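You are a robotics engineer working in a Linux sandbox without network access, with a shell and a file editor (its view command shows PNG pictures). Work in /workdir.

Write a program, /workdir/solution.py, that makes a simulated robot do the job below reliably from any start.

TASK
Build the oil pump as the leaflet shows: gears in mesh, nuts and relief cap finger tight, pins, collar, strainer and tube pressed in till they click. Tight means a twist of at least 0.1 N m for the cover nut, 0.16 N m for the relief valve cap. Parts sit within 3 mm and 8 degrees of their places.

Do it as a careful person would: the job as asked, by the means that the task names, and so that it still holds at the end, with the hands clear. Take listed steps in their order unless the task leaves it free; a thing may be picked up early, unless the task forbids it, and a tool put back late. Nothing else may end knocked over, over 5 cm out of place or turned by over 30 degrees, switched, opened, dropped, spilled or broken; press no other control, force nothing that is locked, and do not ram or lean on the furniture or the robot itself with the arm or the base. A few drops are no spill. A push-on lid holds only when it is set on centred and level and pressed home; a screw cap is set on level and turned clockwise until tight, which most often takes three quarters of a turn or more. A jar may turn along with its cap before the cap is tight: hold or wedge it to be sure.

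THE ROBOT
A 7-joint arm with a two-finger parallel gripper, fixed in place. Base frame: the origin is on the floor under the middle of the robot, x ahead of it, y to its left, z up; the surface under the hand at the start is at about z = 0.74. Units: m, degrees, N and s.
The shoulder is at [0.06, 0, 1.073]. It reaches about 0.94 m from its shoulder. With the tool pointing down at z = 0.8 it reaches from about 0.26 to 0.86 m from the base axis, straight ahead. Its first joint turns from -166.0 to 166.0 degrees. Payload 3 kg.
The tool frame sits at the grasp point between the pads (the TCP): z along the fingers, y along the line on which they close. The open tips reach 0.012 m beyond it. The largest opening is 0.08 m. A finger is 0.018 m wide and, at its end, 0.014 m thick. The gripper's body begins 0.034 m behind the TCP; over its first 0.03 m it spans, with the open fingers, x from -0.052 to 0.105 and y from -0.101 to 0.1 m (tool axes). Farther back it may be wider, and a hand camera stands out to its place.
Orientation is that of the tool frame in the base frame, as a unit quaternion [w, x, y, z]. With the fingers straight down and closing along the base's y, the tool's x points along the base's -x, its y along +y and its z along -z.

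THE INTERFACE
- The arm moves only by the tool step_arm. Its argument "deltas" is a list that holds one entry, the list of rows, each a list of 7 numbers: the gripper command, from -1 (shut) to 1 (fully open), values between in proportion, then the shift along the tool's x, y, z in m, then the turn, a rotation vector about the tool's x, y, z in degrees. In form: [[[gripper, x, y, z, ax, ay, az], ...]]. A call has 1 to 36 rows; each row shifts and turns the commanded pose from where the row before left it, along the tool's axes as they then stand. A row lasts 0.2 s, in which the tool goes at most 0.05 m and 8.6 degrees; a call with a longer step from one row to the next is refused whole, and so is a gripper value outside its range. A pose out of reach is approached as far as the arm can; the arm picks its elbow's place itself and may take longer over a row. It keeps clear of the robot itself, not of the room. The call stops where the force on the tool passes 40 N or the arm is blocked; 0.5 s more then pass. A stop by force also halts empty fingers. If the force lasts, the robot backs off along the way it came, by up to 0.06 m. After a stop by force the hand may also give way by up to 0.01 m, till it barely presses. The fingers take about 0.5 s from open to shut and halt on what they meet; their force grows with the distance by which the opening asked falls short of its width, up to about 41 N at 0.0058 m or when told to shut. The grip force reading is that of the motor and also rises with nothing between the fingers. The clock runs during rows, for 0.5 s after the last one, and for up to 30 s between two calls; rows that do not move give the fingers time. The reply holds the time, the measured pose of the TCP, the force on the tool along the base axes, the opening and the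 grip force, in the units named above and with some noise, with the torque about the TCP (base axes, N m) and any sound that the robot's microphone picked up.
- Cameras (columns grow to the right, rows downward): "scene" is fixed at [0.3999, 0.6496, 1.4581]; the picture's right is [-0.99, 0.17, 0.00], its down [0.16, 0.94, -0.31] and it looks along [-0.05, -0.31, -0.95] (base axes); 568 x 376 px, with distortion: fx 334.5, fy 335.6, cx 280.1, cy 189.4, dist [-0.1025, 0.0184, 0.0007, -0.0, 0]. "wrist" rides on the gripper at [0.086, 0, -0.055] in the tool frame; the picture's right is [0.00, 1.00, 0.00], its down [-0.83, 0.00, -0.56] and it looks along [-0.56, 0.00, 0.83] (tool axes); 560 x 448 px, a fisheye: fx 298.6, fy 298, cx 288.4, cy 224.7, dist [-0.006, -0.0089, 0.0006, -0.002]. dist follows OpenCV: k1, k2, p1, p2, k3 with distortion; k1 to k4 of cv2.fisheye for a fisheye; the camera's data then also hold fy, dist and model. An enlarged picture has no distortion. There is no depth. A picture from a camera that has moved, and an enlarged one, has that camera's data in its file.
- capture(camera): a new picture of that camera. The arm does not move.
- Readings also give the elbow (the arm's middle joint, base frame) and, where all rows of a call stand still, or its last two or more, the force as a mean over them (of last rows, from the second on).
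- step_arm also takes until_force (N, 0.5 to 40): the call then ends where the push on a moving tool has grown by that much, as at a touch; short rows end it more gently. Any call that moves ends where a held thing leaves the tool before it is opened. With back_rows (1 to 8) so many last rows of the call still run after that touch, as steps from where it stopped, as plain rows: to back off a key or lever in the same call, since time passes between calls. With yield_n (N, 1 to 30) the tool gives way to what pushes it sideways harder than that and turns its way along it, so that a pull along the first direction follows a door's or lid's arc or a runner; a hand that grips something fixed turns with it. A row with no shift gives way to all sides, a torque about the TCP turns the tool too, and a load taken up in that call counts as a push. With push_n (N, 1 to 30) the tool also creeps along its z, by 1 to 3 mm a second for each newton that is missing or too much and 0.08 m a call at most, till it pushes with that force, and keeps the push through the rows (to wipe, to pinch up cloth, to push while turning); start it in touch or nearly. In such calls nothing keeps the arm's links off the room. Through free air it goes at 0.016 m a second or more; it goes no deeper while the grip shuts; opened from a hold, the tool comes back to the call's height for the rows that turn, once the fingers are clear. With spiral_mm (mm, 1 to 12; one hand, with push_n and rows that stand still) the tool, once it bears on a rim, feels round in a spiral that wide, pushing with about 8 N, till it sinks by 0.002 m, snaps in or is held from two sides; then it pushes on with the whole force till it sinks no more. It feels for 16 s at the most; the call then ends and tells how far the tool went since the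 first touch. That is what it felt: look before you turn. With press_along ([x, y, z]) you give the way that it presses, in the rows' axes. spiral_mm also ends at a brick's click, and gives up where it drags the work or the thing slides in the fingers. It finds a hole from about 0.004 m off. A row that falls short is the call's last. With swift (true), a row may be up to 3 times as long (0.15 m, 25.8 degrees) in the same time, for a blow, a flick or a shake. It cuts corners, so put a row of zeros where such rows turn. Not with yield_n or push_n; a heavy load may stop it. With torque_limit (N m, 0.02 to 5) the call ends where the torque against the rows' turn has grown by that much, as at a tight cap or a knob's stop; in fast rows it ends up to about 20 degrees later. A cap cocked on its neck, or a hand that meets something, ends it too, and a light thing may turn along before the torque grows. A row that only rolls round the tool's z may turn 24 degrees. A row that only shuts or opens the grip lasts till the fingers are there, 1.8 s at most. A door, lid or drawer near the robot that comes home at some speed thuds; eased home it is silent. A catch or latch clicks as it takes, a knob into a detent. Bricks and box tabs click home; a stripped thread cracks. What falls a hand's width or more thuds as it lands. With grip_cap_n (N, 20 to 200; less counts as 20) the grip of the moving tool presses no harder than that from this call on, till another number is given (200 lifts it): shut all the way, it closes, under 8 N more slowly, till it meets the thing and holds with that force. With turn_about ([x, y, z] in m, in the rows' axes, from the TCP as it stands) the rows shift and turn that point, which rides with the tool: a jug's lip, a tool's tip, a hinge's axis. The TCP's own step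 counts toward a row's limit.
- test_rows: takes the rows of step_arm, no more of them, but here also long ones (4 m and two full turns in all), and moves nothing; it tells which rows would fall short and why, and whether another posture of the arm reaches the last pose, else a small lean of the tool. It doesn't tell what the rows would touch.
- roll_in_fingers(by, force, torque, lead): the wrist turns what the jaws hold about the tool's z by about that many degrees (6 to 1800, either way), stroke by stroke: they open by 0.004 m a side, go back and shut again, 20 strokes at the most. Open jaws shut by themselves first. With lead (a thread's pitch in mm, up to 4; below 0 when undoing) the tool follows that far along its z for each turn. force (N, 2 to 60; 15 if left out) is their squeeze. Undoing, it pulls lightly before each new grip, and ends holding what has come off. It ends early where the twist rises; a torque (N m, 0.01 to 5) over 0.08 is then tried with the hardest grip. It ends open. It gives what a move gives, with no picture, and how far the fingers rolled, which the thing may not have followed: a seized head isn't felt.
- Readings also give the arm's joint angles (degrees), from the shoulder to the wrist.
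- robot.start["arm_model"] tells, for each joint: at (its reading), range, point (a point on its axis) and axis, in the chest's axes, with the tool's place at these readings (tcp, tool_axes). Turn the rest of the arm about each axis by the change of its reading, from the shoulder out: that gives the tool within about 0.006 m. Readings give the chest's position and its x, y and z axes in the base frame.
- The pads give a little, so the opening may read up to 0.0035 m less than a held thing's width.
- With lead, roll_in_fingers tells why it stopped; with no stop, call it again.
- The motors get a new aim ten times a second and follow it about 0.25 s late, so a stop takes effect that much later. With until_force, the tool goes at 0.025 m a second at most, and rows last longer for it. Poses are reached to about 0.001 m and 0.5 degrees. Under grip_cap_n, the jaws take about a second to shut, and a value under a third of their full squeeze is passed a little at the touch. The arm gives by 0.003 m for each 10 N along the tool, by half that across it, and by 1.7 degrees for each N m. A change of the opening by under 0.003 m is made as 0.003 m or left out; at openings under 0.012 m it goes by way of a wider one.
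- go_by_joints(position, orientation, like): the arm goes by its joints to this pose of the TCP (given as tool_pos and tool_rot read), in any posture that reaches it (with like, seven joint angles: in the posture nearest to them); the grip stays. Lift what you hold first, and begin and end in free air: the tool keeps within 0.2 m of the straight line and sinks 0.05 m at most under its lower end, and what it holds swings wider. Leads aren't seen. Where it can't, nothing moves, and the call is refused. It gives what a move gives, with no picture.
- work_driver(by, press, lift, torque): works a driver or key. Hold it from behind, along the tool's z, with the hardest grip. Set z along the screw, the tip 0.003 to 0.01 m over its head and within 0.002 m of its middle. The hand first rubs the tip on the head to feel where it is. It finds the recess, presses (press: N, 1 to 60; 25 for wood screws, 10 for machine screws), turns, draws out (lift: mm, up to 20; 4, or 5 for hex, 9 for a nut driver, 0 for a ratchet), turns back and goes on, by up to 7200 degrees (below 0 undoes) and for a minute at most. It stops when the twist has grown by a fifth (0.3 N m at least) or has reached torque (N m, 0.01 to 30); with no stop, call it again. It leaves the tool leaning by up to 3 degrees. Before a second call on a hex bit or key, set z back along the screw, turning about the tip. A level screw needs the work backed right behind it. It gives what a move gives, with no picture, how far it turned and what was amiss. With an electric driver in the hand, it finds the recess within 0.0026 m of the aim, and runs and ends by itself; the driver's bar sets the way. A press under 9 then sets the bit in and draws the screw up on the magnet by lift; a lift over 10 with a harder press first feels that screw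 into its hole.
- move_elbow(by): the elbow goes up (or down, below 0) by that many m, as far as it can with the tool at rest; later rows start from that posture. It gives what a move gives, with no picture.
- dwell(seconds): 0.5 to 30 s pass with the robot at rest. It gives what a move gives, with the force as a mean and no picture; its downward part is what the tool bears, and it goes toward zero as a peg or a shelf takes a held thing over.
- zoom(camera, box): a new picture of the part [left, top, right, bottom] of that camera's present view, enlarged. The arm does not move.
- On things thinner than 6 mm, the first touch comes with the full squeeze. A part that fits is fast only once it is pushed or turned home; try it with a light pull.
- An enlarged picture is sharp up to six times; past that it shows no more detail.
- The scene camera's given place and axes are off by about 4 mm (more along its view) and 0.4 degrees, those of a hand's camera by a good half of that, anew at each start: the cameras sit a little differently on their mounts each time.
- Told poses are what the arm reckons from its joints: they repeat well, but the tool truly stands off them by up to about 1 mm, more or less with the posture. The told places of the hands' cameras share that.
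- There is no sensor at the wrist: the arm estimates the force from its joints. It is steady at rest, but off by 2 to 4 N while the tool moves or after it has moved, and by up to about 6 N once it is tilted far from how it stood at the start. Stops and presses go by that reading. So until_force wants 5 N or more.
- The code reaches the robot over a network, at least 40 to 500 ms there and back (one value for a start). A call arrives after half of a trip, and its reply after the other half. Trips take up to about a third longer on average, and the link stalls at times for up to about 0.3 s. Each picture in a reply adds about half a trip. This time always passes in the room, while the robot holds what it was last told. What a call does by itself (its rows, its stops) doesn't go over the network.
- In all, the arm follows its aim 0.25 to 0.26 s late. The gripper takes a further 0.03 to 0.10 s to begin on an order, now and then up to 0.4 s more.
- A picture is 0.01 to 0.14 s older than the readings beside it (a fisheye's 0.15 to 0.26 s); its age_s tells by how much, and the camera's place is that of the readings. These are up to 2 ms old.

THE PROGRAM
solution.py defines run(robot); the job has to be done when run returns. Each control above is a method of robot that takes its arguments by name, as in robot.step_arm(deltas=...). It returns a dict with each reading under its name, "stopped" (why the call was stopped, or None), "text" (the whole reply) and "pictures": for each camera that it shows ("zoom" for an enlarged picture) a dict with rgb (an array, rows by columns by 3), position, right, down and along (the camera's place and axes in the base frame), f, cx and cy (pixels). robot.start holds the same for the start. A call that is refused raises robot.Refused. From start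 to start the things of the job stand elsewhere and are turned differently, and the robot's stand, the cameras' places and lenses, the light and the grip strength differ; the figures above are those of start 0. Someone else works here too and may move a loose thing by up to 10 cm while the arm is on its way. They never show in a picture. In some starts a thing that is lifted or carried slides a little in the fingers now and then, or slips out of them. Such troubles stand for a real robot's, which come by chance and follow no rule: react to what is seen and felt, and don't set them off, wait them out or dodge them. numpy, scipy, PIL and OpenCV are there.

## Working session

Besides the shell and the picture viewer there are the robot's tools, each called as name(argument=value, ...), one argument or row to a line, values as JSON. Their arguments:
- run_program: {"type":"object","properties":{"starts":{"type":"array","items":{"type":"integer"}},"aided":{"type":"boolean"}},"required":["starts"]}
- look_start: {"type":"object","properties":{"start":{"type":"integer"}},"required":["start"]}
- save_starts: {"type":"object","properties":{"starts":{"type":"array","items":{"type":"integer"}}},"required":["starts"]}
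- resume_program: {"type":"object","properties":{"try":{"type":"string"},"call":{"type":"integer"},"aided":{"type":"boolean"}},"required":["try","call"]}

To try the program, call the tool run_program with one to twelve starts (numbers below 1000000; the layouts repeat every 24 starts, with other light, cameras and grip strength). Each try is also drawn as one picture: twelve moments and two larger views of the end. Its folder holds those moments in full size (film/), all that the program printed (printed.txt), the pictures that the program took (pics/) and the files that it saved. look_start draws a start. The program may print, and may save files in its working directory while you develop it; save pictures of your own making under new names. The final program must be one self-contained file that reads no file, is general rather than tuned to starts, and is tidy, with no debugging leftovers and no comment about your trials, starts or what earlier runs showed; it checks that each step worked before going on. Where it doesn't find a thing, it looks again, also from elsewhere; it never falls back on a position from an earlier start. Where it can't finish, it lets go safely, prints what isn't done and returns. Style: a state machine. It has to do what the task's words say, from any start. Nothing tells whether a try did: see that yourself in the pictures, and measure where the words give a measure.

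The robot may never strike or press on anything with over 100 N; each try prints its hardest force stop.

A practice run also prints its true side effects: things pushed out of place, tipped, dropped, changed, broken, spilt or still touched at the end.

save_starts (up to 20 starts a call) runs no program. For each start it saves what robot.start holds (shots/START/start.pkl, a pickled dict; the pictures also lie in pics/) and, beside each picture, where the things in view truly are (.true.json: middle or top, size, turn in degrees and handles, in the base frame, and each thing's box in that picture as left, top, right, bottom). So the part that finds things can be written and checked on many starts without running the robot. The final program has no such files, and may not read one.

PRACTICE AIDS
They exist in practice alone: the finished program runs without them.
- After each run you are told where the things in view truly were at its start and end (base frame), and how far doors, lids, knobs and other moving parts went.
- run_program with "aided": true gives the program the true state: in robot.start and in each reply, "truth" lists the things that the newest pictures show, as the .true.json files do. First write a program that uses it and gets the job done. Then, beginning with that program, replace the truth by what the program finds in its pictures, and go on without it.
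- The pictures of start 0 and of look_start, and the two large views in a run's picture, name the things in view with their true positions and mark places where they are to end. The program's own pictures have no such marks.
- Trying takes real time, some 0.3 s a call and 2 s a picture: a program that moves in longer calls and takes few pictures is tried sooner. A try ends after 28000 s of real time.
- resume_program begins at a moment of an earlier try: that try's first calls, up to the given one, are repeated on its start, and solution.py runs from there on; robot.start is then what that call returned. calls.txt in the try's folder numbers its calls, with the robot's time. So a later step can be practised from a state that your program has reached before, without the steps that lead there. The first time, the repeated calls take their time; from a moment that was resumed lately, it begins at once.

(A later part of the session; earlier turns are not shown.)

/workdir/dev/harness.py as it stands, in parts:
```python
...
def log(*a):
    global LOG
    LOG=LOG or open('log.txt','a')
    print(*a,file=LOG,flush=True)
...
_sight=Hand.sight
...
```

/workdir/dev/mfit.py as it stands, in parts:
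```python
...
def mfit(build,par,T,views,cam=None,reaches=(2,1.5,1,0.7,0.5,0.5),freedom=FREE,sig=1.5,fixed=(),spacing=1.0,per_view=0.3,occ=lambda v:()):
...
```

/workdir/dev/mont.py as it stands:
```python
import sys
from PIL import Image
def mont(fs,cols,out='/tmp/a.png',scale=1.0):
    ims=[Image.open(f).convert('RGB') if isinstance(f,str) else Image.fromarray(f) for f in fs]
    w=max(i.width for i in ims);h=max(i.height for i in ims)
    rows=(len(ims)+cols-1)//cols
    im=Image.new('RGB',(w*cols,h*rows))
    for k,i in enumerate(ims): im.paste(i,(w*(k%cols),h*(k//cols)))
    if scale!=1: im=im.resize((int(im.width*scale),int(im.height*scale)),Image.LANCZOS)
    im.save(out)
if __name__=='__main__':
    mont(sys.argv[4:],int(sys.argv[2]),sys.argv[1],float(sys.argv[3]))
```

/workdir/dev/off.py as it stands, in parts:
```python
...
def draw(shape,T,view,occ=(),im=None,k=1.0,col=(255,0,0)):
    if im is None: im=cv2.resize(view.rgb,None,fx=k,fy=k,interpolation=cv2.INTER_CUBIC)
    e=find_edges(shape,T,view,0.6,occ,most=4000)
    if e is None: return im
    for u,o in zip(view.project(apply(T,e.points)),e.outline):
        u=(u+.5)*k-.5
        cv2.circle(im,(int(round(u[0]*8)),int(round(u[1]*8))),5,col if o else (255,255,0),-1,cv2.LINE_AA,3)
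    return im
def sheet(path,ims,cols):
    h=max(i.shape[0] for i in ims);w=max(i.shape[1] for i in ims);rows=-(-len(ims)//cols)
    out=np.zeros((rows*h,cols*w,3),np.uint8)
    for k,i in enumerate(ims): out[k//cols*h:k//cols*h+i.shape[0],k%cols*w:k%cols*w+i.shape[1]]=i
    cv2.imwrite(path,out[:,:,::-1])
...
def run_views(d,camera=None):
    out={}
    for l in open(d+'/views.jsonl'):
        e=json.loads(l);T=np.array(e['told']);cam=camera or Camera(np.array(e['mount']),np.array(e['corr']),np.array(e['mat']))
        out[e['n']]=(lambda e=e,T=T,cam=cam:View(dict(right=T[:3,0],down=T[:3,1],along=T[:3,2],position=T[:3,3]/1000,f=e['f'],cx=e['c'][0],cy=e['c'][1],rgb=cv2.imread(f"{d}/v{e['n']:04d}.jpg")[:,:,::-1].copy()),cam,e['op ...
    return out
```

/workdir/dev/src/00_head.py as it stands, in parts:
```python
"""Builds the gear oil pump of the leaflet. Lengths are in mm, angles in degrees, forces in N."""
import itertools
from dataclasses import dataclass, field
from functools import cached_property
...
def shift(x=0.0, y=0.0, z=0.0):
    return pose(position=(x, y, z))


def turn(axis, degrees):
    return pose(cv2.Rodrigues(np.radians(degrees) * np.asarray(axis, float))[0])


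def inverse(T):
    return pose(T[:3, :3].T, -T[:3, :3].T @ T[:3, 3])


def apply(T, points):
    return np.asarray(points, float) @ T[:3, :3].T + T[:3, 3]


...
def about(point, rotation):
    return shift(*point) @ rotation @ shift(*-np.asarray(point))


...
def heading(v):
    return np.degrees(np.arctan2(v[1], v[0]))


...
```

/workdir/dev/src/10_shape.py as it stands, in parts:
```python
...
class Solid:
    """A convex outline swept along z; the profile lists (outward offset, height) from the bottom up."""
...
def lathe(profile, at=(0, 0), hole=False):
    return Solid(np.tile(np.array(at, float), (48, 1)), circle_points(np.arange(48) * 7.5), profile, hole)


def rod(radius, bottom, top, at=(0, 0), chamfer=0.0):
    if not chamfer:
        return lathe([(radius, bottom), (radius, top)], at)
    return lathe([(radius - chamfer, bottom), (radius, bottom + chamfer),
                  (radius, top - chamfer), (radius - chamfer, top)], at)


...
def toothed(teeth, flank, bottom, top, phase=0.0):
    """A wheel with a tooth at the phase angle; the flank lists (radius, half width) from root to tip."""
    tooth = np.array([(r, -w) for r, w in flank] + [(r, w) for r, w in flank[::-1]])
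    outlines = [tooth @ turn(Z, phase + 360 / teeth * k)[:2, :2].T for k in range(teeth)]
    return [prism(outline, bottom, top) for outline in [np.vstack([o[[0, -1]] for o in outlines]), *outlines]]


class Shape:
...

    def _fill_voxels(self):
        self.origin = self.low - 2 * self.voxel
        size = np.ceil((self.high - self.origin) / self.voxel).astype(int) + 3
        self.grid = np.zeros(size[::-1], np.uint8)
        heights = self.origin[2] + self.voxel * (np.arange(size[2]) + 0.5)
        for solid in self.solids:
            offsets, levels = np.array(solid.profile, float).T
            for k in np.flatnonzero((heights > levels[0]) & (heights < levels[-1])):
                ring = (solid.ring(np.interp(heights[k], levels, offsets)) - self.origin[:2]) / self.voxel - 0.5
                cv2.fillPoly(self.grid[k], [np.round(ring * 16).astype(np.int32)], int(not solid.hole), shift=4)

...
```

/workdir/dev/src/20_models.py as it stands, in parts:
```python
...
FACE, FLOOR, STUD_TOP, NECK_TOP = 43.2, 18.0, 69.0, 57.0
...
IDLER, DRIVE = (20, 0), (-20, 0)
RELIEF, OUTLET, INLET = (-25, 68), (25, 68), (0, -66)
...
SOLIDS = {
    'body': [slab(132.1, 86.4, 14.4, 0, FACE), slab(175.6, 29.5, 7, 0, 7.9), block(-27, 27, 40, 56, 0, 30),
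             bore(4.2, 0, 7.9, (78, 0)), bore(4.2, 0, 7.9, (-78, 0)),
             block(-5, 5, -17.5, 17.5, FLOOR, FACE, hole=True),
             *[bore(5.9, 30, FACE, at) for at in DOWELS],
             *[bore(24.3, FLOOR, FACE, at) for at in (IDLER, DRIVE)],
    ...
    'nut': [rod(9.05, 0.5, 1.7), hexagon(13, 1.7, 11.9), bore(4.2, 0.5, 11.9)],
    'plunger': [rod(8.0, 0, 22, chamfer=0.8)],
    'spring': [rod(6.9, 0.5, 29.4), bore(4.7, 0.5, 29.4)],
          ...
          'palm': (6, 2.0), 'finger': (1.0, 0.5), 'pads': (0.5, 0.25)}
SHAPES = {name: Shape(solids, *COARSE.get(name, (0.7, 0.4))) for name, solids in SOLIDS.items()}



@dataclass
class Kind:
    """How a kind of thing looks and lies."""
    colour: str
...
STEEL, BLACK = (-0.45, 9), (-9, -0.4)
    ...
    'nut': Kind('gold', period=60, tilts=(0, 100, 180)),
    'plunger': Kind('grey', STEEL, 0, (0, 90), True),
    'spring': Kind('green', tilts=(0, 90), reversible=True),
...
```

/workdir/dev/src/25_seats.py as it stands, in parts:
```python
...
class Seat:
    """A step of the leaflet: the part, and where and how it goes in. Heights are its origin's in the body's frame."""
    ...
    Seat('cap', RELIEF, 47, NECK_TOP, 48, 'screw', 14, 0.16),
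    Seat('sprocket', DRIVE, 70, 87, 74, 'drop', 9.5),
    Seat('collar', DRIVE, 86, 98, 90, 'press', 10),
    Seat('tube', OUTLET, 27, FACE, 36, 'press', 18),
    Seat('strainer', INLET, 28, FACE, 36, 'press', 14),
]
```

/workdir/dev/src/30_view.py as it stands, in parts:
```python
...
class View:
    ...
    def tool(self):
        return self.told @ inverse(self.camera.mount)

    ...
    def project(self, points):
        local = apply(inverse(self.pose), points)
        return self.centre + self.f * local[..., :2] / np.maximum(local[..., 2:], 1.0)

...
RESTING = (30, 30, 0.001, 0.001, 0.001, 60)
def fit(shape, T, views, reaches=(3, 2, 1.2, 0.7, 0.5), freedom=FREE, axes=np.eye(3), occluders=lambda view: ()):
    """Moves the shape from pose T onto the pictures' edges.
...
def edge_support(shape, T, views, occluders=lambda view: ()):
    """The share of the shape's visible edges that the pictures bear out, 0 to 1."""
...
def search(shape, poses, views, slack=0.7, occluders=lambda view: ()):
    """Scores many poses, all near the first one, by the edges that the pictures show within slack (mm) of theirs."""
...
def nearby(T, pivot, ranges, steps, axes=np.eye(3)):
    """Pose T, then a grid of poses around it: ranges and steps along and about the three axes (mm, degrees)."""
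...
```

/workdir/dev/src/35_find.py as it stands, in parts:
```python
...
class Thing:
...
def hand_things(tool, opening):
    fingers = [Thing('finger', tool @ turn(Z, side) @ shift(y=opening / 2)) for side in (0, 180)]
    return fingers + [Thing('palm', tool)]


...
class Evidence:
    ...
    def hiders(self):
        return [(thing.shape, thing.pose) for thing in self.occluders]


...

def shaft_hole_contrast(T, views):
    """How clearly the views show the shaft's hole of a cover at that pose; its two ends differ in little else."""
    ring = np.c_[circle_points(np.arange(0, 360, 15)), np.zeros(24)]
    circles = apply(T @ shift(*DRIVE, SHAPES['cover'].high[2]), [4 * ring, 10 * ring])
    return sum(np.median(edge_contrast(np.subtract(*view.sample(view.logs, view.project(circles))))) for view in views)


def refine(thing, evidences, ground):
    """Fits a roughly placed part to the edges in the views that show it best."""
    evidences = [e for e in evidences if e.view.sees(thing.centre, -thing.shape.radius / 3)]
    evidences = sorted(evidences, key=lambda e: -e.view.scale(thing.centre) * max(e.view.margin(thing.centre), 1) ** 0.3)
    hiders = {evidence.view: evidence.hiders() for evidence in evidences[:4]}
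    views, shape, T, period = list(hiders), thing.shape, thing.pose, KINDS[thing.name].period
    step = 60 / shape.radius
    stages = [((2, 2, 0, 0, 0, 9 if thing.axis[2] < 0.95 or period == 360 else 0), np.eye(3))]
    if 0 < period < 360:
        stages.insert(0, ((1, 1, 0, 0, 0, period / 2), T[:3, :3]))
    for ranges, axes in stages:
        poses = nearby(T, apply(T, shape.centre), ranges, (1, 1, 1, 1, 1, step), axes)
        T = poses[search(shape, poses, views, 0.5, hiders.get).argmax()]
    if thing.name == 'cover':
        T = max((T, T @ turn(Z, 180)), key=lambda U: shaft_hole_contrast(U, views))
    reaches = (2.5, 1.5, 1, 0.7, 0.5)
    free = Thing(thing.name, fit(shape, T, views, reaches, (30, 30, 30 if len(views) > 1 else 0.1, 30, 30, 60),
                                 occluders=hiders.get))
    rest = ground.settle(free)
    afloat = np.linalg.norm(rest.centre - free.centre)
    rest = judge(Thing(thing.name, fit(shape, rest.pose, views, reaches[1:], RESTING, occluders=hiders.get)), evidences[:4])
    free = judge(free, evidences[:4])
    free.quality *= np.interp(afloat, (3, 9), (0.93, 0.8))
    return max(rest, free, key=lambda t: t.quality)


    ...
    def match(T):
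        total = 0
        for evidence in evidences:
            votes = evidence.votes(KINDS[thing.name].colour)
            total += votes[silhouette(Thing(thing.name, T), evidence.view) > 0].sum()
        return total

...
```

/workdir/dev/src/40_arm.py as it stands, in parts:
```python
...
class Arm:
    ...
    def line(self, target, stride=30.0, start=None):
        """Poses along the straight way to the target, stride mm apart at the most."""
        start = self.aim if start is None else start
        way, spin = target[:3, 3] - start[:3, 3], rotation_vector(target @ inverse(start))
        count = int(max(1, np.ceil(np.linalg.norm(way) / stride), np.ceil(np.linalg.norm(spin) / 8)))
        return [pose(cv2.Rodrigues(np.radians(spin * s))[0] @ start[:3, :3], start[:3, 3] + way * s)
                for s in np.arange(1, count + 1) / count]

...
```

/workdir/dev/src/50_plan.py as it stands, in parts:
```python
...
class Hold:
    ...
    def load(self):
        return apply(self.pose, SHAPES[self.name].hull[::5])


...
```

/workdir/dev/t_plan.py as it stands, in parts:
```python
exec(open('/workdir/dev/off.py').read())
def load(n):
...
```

View /tmp/m.png

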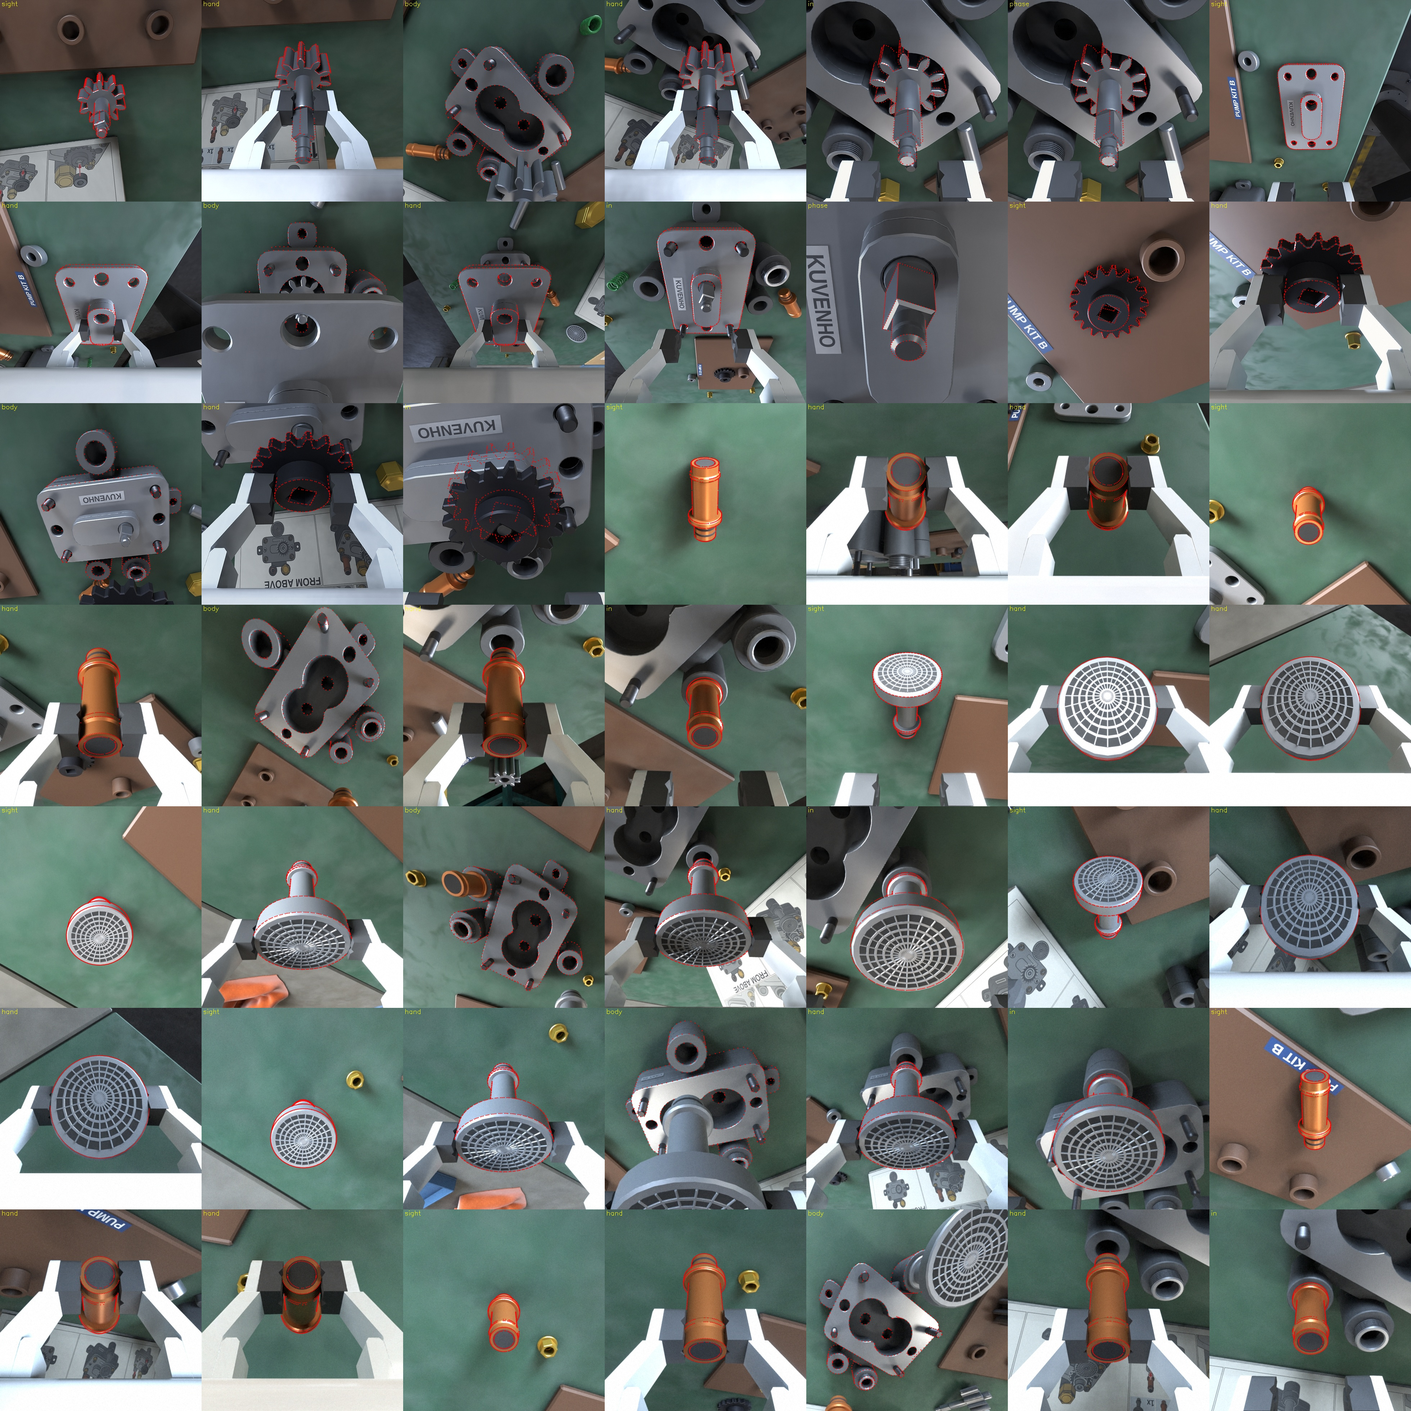

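```bash
cd /workdir
python3 - <<'EOF'
import json,cv2,numpy as np
L=json.load(open('runs/006_start1/log.json'))
print([(e['name'],e['file']) for e in L if 'plung' in e['name'] or 'collar' in e['name'] or 'spring' in e['name']])
fs=['runs/006_start1/'+e['file'] for e in L if 'plung' in e['name']]+['runs/022_start7/v0010.jpg']
import glob;print(glob.glob('runs/022_start7/v*'))
ims=[cv2.imread(f) for f in fs];ims=[i for i in ims if i is not None]
cv2.imwrite('/tmp/m.png',np.hstack([cv2.resize(i,(560,560)) for i in ims][:3]))
EOF
cat dev/mfit.py | head -60
```

```text
[('plunger', 'v_plunger_18.png'), ('plunger', 'v_plunger_19.png'), ('spring', 'v_spring_20.png'), ('spring', 'v_spring_21.png'), ('spring', 'v_spring_22.png'), ('spring', 'v_spring_23.png'), ('collar', 'v_collar_41.png'), ('collar', 'v_collar_42.png'), ('collar', 'v_collar_43.png'), ('collar', 'v_collar_44.png')]
['runs/022_start7/views.jsonl', 'runs/022_start7/v0010.jpg', 'runs/022_start7/v0003.jpg']
"""offline fitting of model dimensions"""
import os;os.environ['OPENBLAS_NUM_THREADS']='1'
import sys,glob;sys.path.insert(0,'/workdir/dev')
from util import *
for f in ('00_head','10_shape','30_view'): exec(open(f'/workdir/dev/src/{f}.py').read())
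MOUNT=pose(np.column_stack([Y,np.cross(CAMZ,Y),CAMZ]),1000*CAMP)
def draw(shape,T,view,occ=(),im=None,k=1.0,col=(255,0,0)):
    if im is None: im=cv2.resize(view.rgb,None,fx=k,fy=k,interpolation=cv2.INTER_CUBIC)
    e=find_edges(shape,T,view,0.6,occ,most=4000)
    if e is None: return im
    for u,o in zip(view.project(apply(T,e.points)),e.outline):
        u=(u+.5)*k-.5
        cv2.circle(im,(int(round(u[0]*8)),int(round(u[1]*8))),6,col if o else (255,255,0),-1,cv2.LINE_AA,3)
    return im
def nearest_motion(S0,S1,pts):
    """move of edge sample pts when solids S0 become S1 (same topology)"""
    A0=np.vstack([np.concatenate([s.vertices().reshape(-1,3)]) for s in S0]);A1=np.vstack([s.vertices().reshape(-1,3) for s in S1])
    return A0,A1
def segs(S):
    a=[];b=[]
    for s in S:
        V=s.vertices();ah=np.roll(V,-1,axis=1)
        a+=[V.reshape(-1,3),V[:-1].reshape(-1,3)];b+=[ah.reshape(-1,3),V[1:].reshape(-1,3)]
    return np.vstack(a),np.vstack(b)
def locate(S,pts):
    a,b=segs(S);d=b-a;dd=np.maximum(np.sum(d*d,-1),1e-9)
    pd=pts@d.T-np.sum(a*d,1);t=np.clip(pd/dd,0,1)
    k=(np.sum(a*a,1)-2*pts@a.T-2*t*pd+t*t*dd).argmin(1)
    return k,t[np.arange(len(k)),k]
def mfit(build,par,T,views,cam=None,reaches=(2,1.5,1,0.7,0.5,0.5),freedom=FREE,sig=1.5,fixed=(),spacing=1.0,per_view=0.3,occ=lambda v:()):
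    names=[n for n in par if n not in fixed];par=dict(par);p0=dict(par);n=len(names);nv=len(views)
    moved=np.zeros(6)
    for reach in reaches:
        S=build(**par);shape=Shape(S,spacing);pivot=apply(T,shape.centre)
        N=12+n+3*nv;H=np.zeros((N,N));g=np.zeros(N);a0,b0=segs(S);D=[]
        for nm in names:
            a1,b1=segs(build(**{**par,nm:par[nm]+0.01}));D.append(((a1-a0)/0.01,(b1-b0)/0.01))
        rms=[]
        for iv,v in enumerate(views):
            e=find_edges(shape,T,v,reach,occ(v),most=1500)
            if e is None: continue
            r,Jt,Jc=edge_equations(e,T,pivot);K,F=locate(S,e.points);sl=Jt[:,:3]@T[:3,:3]
            J=np.zeros((len(r),N));J[:,:6]=Jt;J[:,6:12]=Jc;J[:,12+n+3*iv:15+n+3*iv]=-Jt[:,:3]
            for i,(da,db) in enumerate(D): J[:,12+i]=np.sum(sl*(da[K]*(1-F[:,None])+db[K]*F[:,None]),1)
            w=robust_weights(e,r,reach)/0.5**2;H+=J.T@(w[:,None]*J);g+=J.T@(w*r);rms.append(np.sqrt(np.sum(w*r*r)/w.sum()))
        pr=np.r_[1/np.array(freedom,float)**2,([1/3**2]*3+[1/.3**2]*3) if cam else [1e9]*6,[1/sig**2]*n,[1/per_view**2]*(3*nv)]
        cur=np.r_[moved,np.zeros(6),[par[k]-p0[k] for k in names],np.concatenate([getattr(v,'dt',np.zeros(3)) for v in views])]
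        st=-np.linalg.solve(H+np.diag(pr),g+pr*cur)
        T=about(pivot,motion(st[:6]))@T;moved+=st[:6]
        if cam: cam.correction=cam.correction@motion(st[6:12])
        for i,k in enumerate(names): par[k]+=st[12+i]
        for iv,v in enumerate(views):
            d=st[12+n+3*iv:15+n+3*iv];v.told=shift(*d)@v.told;v.dt=getattr(v,'dt',np.zeros(3))+d
    print('rms',np.round(rms,2));print({k:round(float(v),2) for k,v in par.items()})
    return par,T,Shape(build(**par),spacing)
```

View /tmp/m.png

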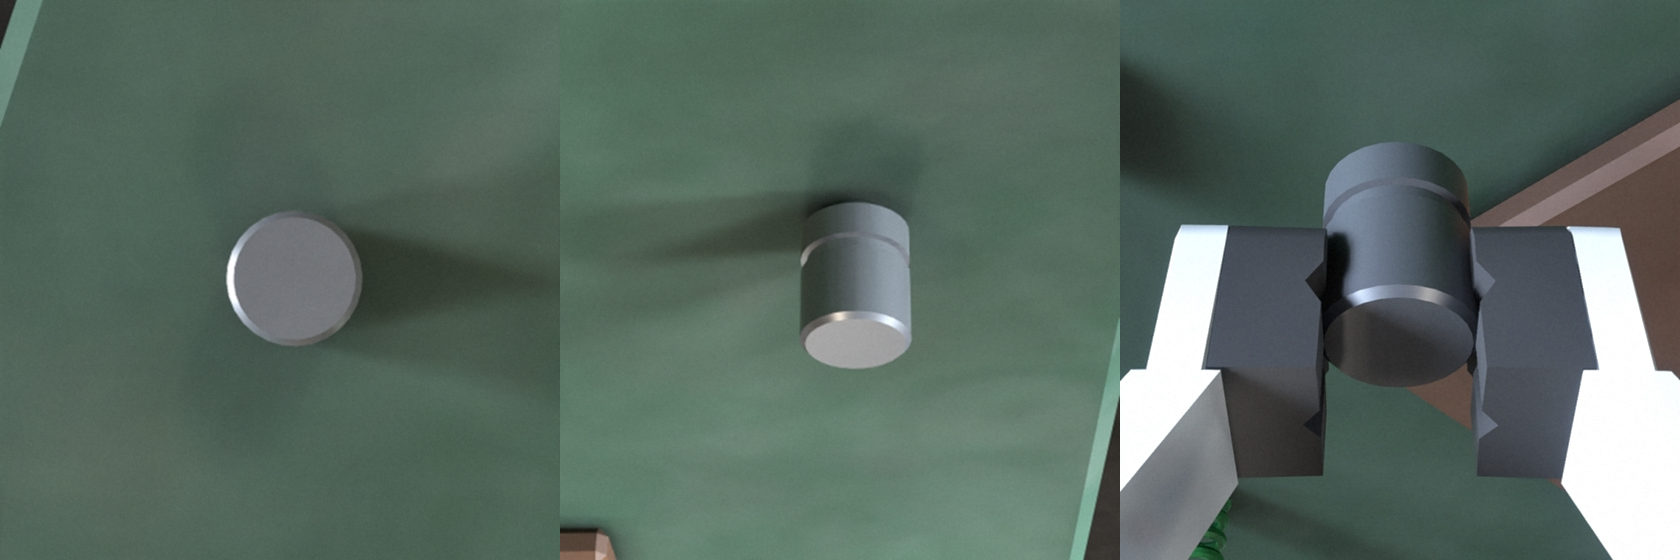

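```bash
cd /workdir; cat > /tmp/p1.py <<'EOF'
exec(open('/workdir/dev/off.py').read())
src=open('/workdir/dev/mfit.py').read();exec(src[src.index('def nearest_motion'):])
V=run_views('/workdir/runs/022_start7');v=V[10]();v3=V[3]()
def build(r,c0,g,gw,gd,c1,h): return [lathe([(r-c0,0),(r,c0),(r,g-gw),(r-gd,g),(r,g+gw),(r,h-c1),(r-c1,h)])]
par=dict(r=8,c0=2.5,g=9,gw=1,gd=1,c1=0.9,h=22)
hid=[(t.shape,t.pose) for t in hand_things(v.tool,v.opening)]
T=shift(100.85,458.15,770.8)
ims=[]
for g0 in (7.5,9):
  par['g']=g0
  p,U,S=mfit(build,par,T,[v],reaches=(1.2,0.8,0.5,0.4),fixed=('h','r','gd'),occ=lambda _:hid,per_view=0.01,spacing=0.5);print(U[:3,3])
  ims.append(draw(S,U,v,hid))
ims.append(draw(S,fit(S,shift(101.1,458.4,740.7),[v3],(1,.5),RESTING),v3))
sheet('/tmp/m.png',ims,3)
EOF
python3 /tmp/p1.py
```

```text
rms [0.03]
{'r': 8.0, 'c0': 3.01, 'g': 7.28, 'gw': 0.91, 'gd': 1.0, 'c1': 0.83, 'h': 22.0}
[100.81 458.13 770.69]
rms [0.03]
{'r': 8.0, 'c0': 2.97, 'g': 8.87, 'gw': 0.86, 'gd': 1.0, 'c1': 0.83, 'h': 22.0}
[100.91 458.13 770.64]
```

View /tmp/m.png

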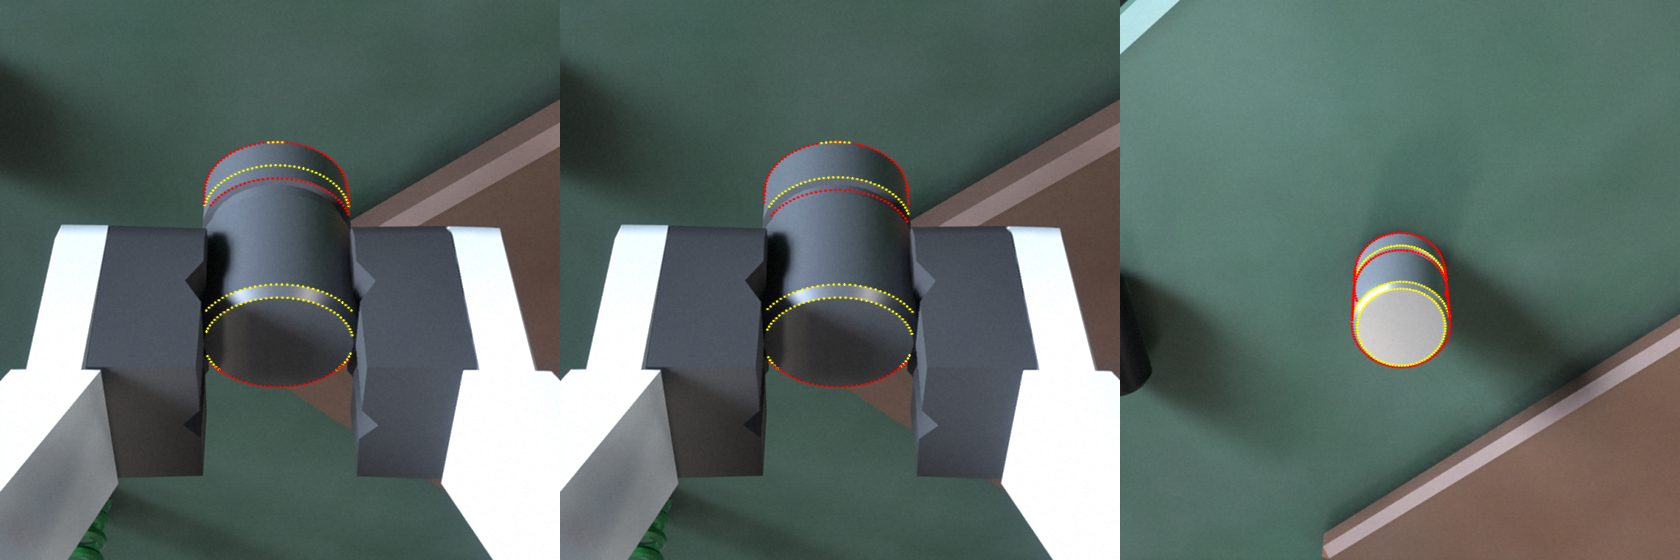

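```bash
cd /workdir; python3 - <<'EOF'
p='dev/src/35_find.py';s=open(p).read()
a=s.index('def shaft_hole_contrast');b=s.index('def refine(')
s=s[:a]+'''def right_way_round(thing, views, occluders):
    """Of the poses in which the part looks nearly the same, the one that its telling detail bears out best."""
    if thing.name not in TWINS:
        return thing
    detail, twins = TWINS[thing.name]
    poses = [thing.pose @ twin for twin in twins]
    return Thing(thing.name, max(poses, key=lambda T: edge_support(detail, T, views, occluders)), thing.quality)


'''+s[b:]
s=s.replace('''    if thing.name == 'cover':
        T = max((T, T @ turn(Z, 180)), key=lambda U: shaft_hole_contrast(U, views))
''','')
s=s.replace('''    free = Thing(thing.name, fit(shape, T, views, reaches, (30, 30, 30 if len(views) > 1 else 0.1, 30, 30, 60),
                                 occluders=hiders.get))
''','''    T = fit(shape, T, views, reaches, (30, 30, 30 if len(views) > 1 else 0.1, 30, 30, 60), occluders=hiders.get)
    free = right_way_round(Thing(thing.name, T), views, hiders.get)
''')
open(p,'w').write(s)
p='dev/src/10_shape.py';s=open(p).read()
s=s.replace('''    def _fill_voxels(self):''','''    def detail(self, at, radius):
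        """The same shape with only those edges that lie within the radius of an upright line."""
        part, keep = copy.copy(self), np.linalg.norm(self.points[:, :2] - at, axis=1) < radius
        for name in ('points', 'tangents', 'outward', 'first', 'second', 'sharp'):
            setattr(part, name, getattr(self, name)[keep])
        return part

    def _fill_voxels(self):''')
open(p,'w').write(s)
p='dev/src/00_head.py';s=open(p).read()
s=s.replace('import itertools\n','import copy\nimport itertools\n')
open(p,'w').write(s)
p='dev/src/20_models.py';s=open(p).read()
s=s.replace("'plunger': [rod(8.0, 0, 22, chamfer=0.8)],","'plunger': [lathe([(5, 0), (8, 3), (8, 8), (7, 8.9), (8, 9.8), (8, 21.2), (7.2, 22)])],")
s=s.replace("'plunger': Kind('grey', STEEL, 0, (0, 90), True),","'plunger': Kind('grey', STEEL, 0, (0, 90)),")
s=s.replace('''for name, solids in SOLIDS.items()}

''','''for name, solids in SOLIDS.items()}

# Turns after which a part looks nearly the same, and the detail that tells them apart.
TWINS = {'cover': (SHAPES['cover'].detail(DRIVE, 8), [turn(Z, 0), turn(Z, 180)]),
         'sprocket': (SHAPES['sprocket'].detail((0, 0), 9), [turn(Z, 20 * k) for k in range(9)]),
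         'plunger': (SHAPES['plunger'], [turn(X, 0), about((0, 0, 11), turn(X, 180))])}
''')
open(p,'w').write(s)
p='dev/src/25_seats.py';s=open(p).read()
s=s.replace("Seat('tube', OUTLET, 27, FACE, 36","Seat('tube', OUTLET, 28, FACE, 29").replace("Seat('strainer', INLET, 28, FACE, 36","Seat('strainer', INLET, 28, FACE, 29").replace("Seat('sprocket', DRIVE, 70, 87, 74","Seat('sprocket', DRIVE, 71, 98, 74")
open(p,'w').write(s)
EOF
cat > /tmp/p2.py <<'EOF'
exec(open('/workdir/dev/off.py').read())
import glob,re
for run in ('022_start0','018_start7','019_start7'):
  V=run_views('/workdir/runs/'+run);lg=open(f'/workdir/runs/{run}/log.txt').read()
  ss=sorted(glob.glob(f'/workdir/runs/{run}/o*_sight.jpg'));ls=[l for l in lg.split('\n') if l.startswith(' sight')]
  for f,l in zip(ss,ls):
    m=re.match(r' sight (.*?) q.*-> .*? at \[(.*?)\].*yaw (\S+)',l);name=m[1]
    if name not in TWINS: continue
    v=V[int(f.split('/')[-1][1:5])]();c=np.array(m[2].split(),float);sh=SHAPES[name]
    T=shift(*c)@turn(Z,float(m[3]))@shift(*-sh.centre)
    T=nearby(T,c,(0,0,0,0,0,10),[1]*6)[search(sh,nearby(T,c,(0,0,0,0,0,10),[1]*6),[v],.3).argmax()];T=fit(sh,T,[v],(1,.5),RESTING)
    print(run,name,m[3],heading(T[:3,0]),np.array([edge_support(TWINS[name][0],T@t,[v]) for t in TWINS[name][1]]))
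V=run_views('/workdir/runs/022_start7');v=V[3]();sh=SHAPES['plunger'];T=fit(sh,shift(101.1,458.4,740.7),[v],(1,.5),RESTING);print([edge_support(sh,T@t,[v]) for t in TWINS['plunger'][1]])
EOF
python3 /tmp/p2.py
```

```text
022_start0 cover 143.0 142.6783947907843 [0.83 0.  ]
022_start0 sprocket 72.0 81.05205145972008 [0.44 0.13 0.02 0.26 0.59 0.25 0.03 0.1  0.51]
018_start7 cover -144.0 -143.39176609911993 [0.77 0.  ]
019_start7 cover -144.0 -143.39297579964594 [0.77 0.  ]
[0.8255309261748436, 0.4436813739644812]
```

```bash
cd /workdir; cat > /tmp/p2.py <<'EOF'
exec(open('/workdir/dev/off.py').read())
import glob,re
V=run_views('/workdir/runs/022_start0');fs=sorted(glob.glob('/workdir/runs/022_start0/o*'));print([f[-14:] for f in fs])
sh=SHAPES['sprocket'];ims=[]
n=int([f for f in fs if 'sight' in f][-1].split('/')[-1][1:5]);v=V[n]();c=np.array([619.1,301.8,757.3])
T=fit(sh,shift(*c)@turn(Z,161)@shift(*-sh.centre),[v],(1,.5),RESTING)
def big(v,T,k=5):
    im=draw(sh,T,v,k=k);p=(v.project(apply(T,[0,0,16]))*k).astype(int);im=np.clip(im[max(p[1]-280,0):p[1]+280,max(p[0]-280,0):p[0]+280].astype(int)*2,0,255).astype(np.uint8);return im
ims.append(big(v,T))
D=TWINS['sprocket'][0];print([round(edge_support(D,T@turn(Z,a),[v]),2) for a in range(-20,21,2)])
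for f in [f for f in fs if 'hand' in f][-2:]:
    v=V[int(f.split('/')[-1][1:5])]();U=v.tool@shift(-0.2,0,10.85)@turn(X,180)
    hid=[(t.shape,t.pose) for t in hand_things(v.tool,v.opening)]
    ps=nearby(U@shift(*-sh.centre),U[:3,3],(0,0,0,0,0,10),[1]*6);U=ps[search(sh,ps,[v],.3,lambda _:hid).argmax()];U=fit(sh,U,[v],(1,.5),occluders=lambda _:hid)
    s=[edge_support(D,U@turn(Z,20*k),[v],lambda _:hid) for k in range(9)];print(np.array(s));U=U@turn(Z,20*np.argmax(s));print([round(edge_support(D,U@turn(Z,a),[v]),2) for a in range(-20,21,2)]);ims.append(big(v,U,2))
sheet('/tmp/m.png',ims,3)
EOF
python3 /tmp/p2.py
```

```text
['0003_sight.jpg', 'o0010_hand.jpg', 'o0014_body.jpg', 'o0018_hand.jpg', '0/o0024_in.jpg', '0024_phase.jpg', '0028_sight.jpg', 'o0035_hand.jpg', 'o0039_body.jpg', 'o0043_hand.jpg', '0/o0049_in.jpg', '0051_phase.jpg', '0055_sight.jpg', 'o0062_hand.jpg', 'o0066_body.jpg', 'o0070_hand.jpg', '0/o0084_in.jpg']
[0.26, 0.3, 0.33, 0.38, 0.44, 0.51, 0.56, 0.61, 0.61, 0.62, 0.59, 0.57, 0.56, 0.57, 0.54, 0.45, 0.41, 0.35, 0.32, 0.28, 0.26]
[0.17 0.11 0.37 0.78 0.4  0.13 0.17 0.56 0.59]
[0.37, 0.4, 0.44, 0.48, 0.51, 0.56, 0.56, 0.59, 0.63, 0.71, 0.78, 0.77, 0.72, 0.67, 0.62, 0.59, 0.56, 0.53, 0.5, 0.45, 0.4]
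[0.16 0.07 0.33 0.76 0.33 0.12 0.15 0.54 0.54]
[0.33, 0.36, 0.4, 0.45, 0.49, 0.54, 0.58, 0.62, 0.68, 0.74, 0.76, 0.75, 0.68, 0.62, 0.57, 0.54, 0.53, 0.49, 0.47, 0.39, 0.33]
```

View /tmp/m.png

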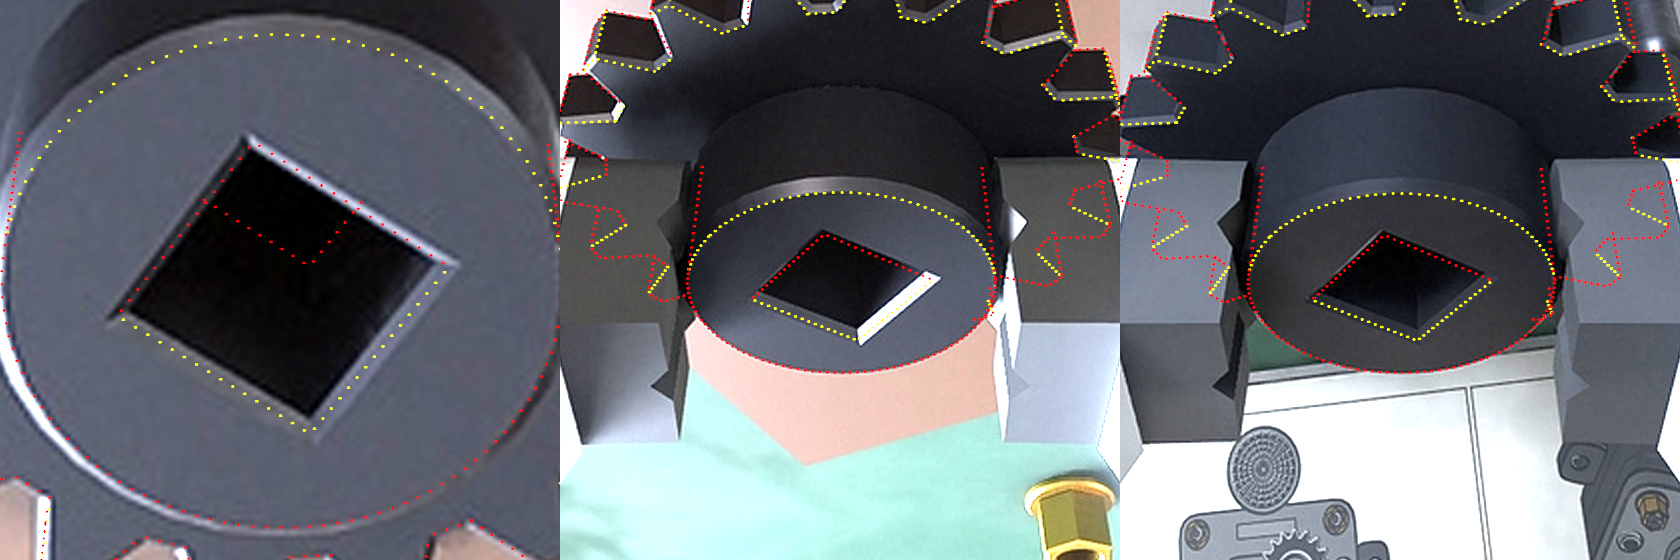

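```bash
cd /workdir; cat > /tmp/p3.py <<'EOF'
exec(open('/workdir/dev/off.py').read())
src=open('/workdir/dev/mfit.py').read();exec(src[src.index('def nearest_motion'):])
V=run_views('/workdir/runs/022_start0');sh=SHAPES['sprocket'];D=TWINS['sprocket'][0]
SQ=np.array([[1,1],[-1,1],[-1,-1],[1,-1]],float)
def build(r,c,a,b,h,ph,t,r0,w0,r1,w1): return [*toothed(18,[(r0,w0),(r1,w1)],0,t,ph),lathe([(r,t),(r,h-c),(r-c,h)]),Solid(0*SQ,SQ,[(a,0),(a,h-(b-a)),(b,h)],True)]
ims=[]
for n in (62,70):
    v=V[n]();print(v.opening);U=v.tool@shift(-0.2,0,10.85)@turn(X,180);hid=[(t.shape,t.pose) for t in hand_things(v.tool,v.opening)]
    ps=nearby(U@shift(*-sh.centre),U[:3,3],(0,0,0,0,0,10),[1]*6);U=ps[search(sh,ps,[v],.3,lambda _:hid).argmax()];U=fit(sh,U,[v],(1,.5),occluders=lambda _:hid)
    s=[edge_support(D,U@turn(Z,20*k),[v],lambda _:hid) for k in range(9)];U=U@turn(Z,20*np.argmax(s))
    p,U,S=mfit(build,dict(r=14,c=.8,a=5.25,b=6,h=17,ph=-1,t=6,r0=21.9,w0=2.65,r1=26.9,w1=1),U,[v],reaches=(.8,.6,.4,.3),fixed=('h','t','r1'),occ=lambda _:hid,per_view=0.01,spacing=.5)
    ims.append(np.clip(draw(S,U,v,hid,k=1.4).astype(int)*1.6,0,255).astype(np.uint8));print(apply(inverse(v.tool)@U,sh.centre))
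sheet('/tmp/m.png',ims,2)
EOF
python3 /tmp/p3.py
```

```text
27.099999999999998
rms [0.05]
{'r': 14.11, 'c': 0.91, 'a': 5.26, 'b': 6.12, 'h': 17.0, 'ph': -1.47, 't': 6.0, 'r0': 22.02, 'w0': 2.62, 'r1': 26.9, 'w1': 1.02}
[-0.43  0.   11.2 ]
27.099999999999998
rms [0.05]
{'r': 14.16, 'c': 0.94, 'a': 5.27, 'b': 6.12, 'h': 17.0, 'ph': -1.18, 't': 6.0, 'r0': 22.06, 'w0': 2.66, 'r1': 26.9, 'w1': 1.02}
[-0.41  0.02 11.15]
```

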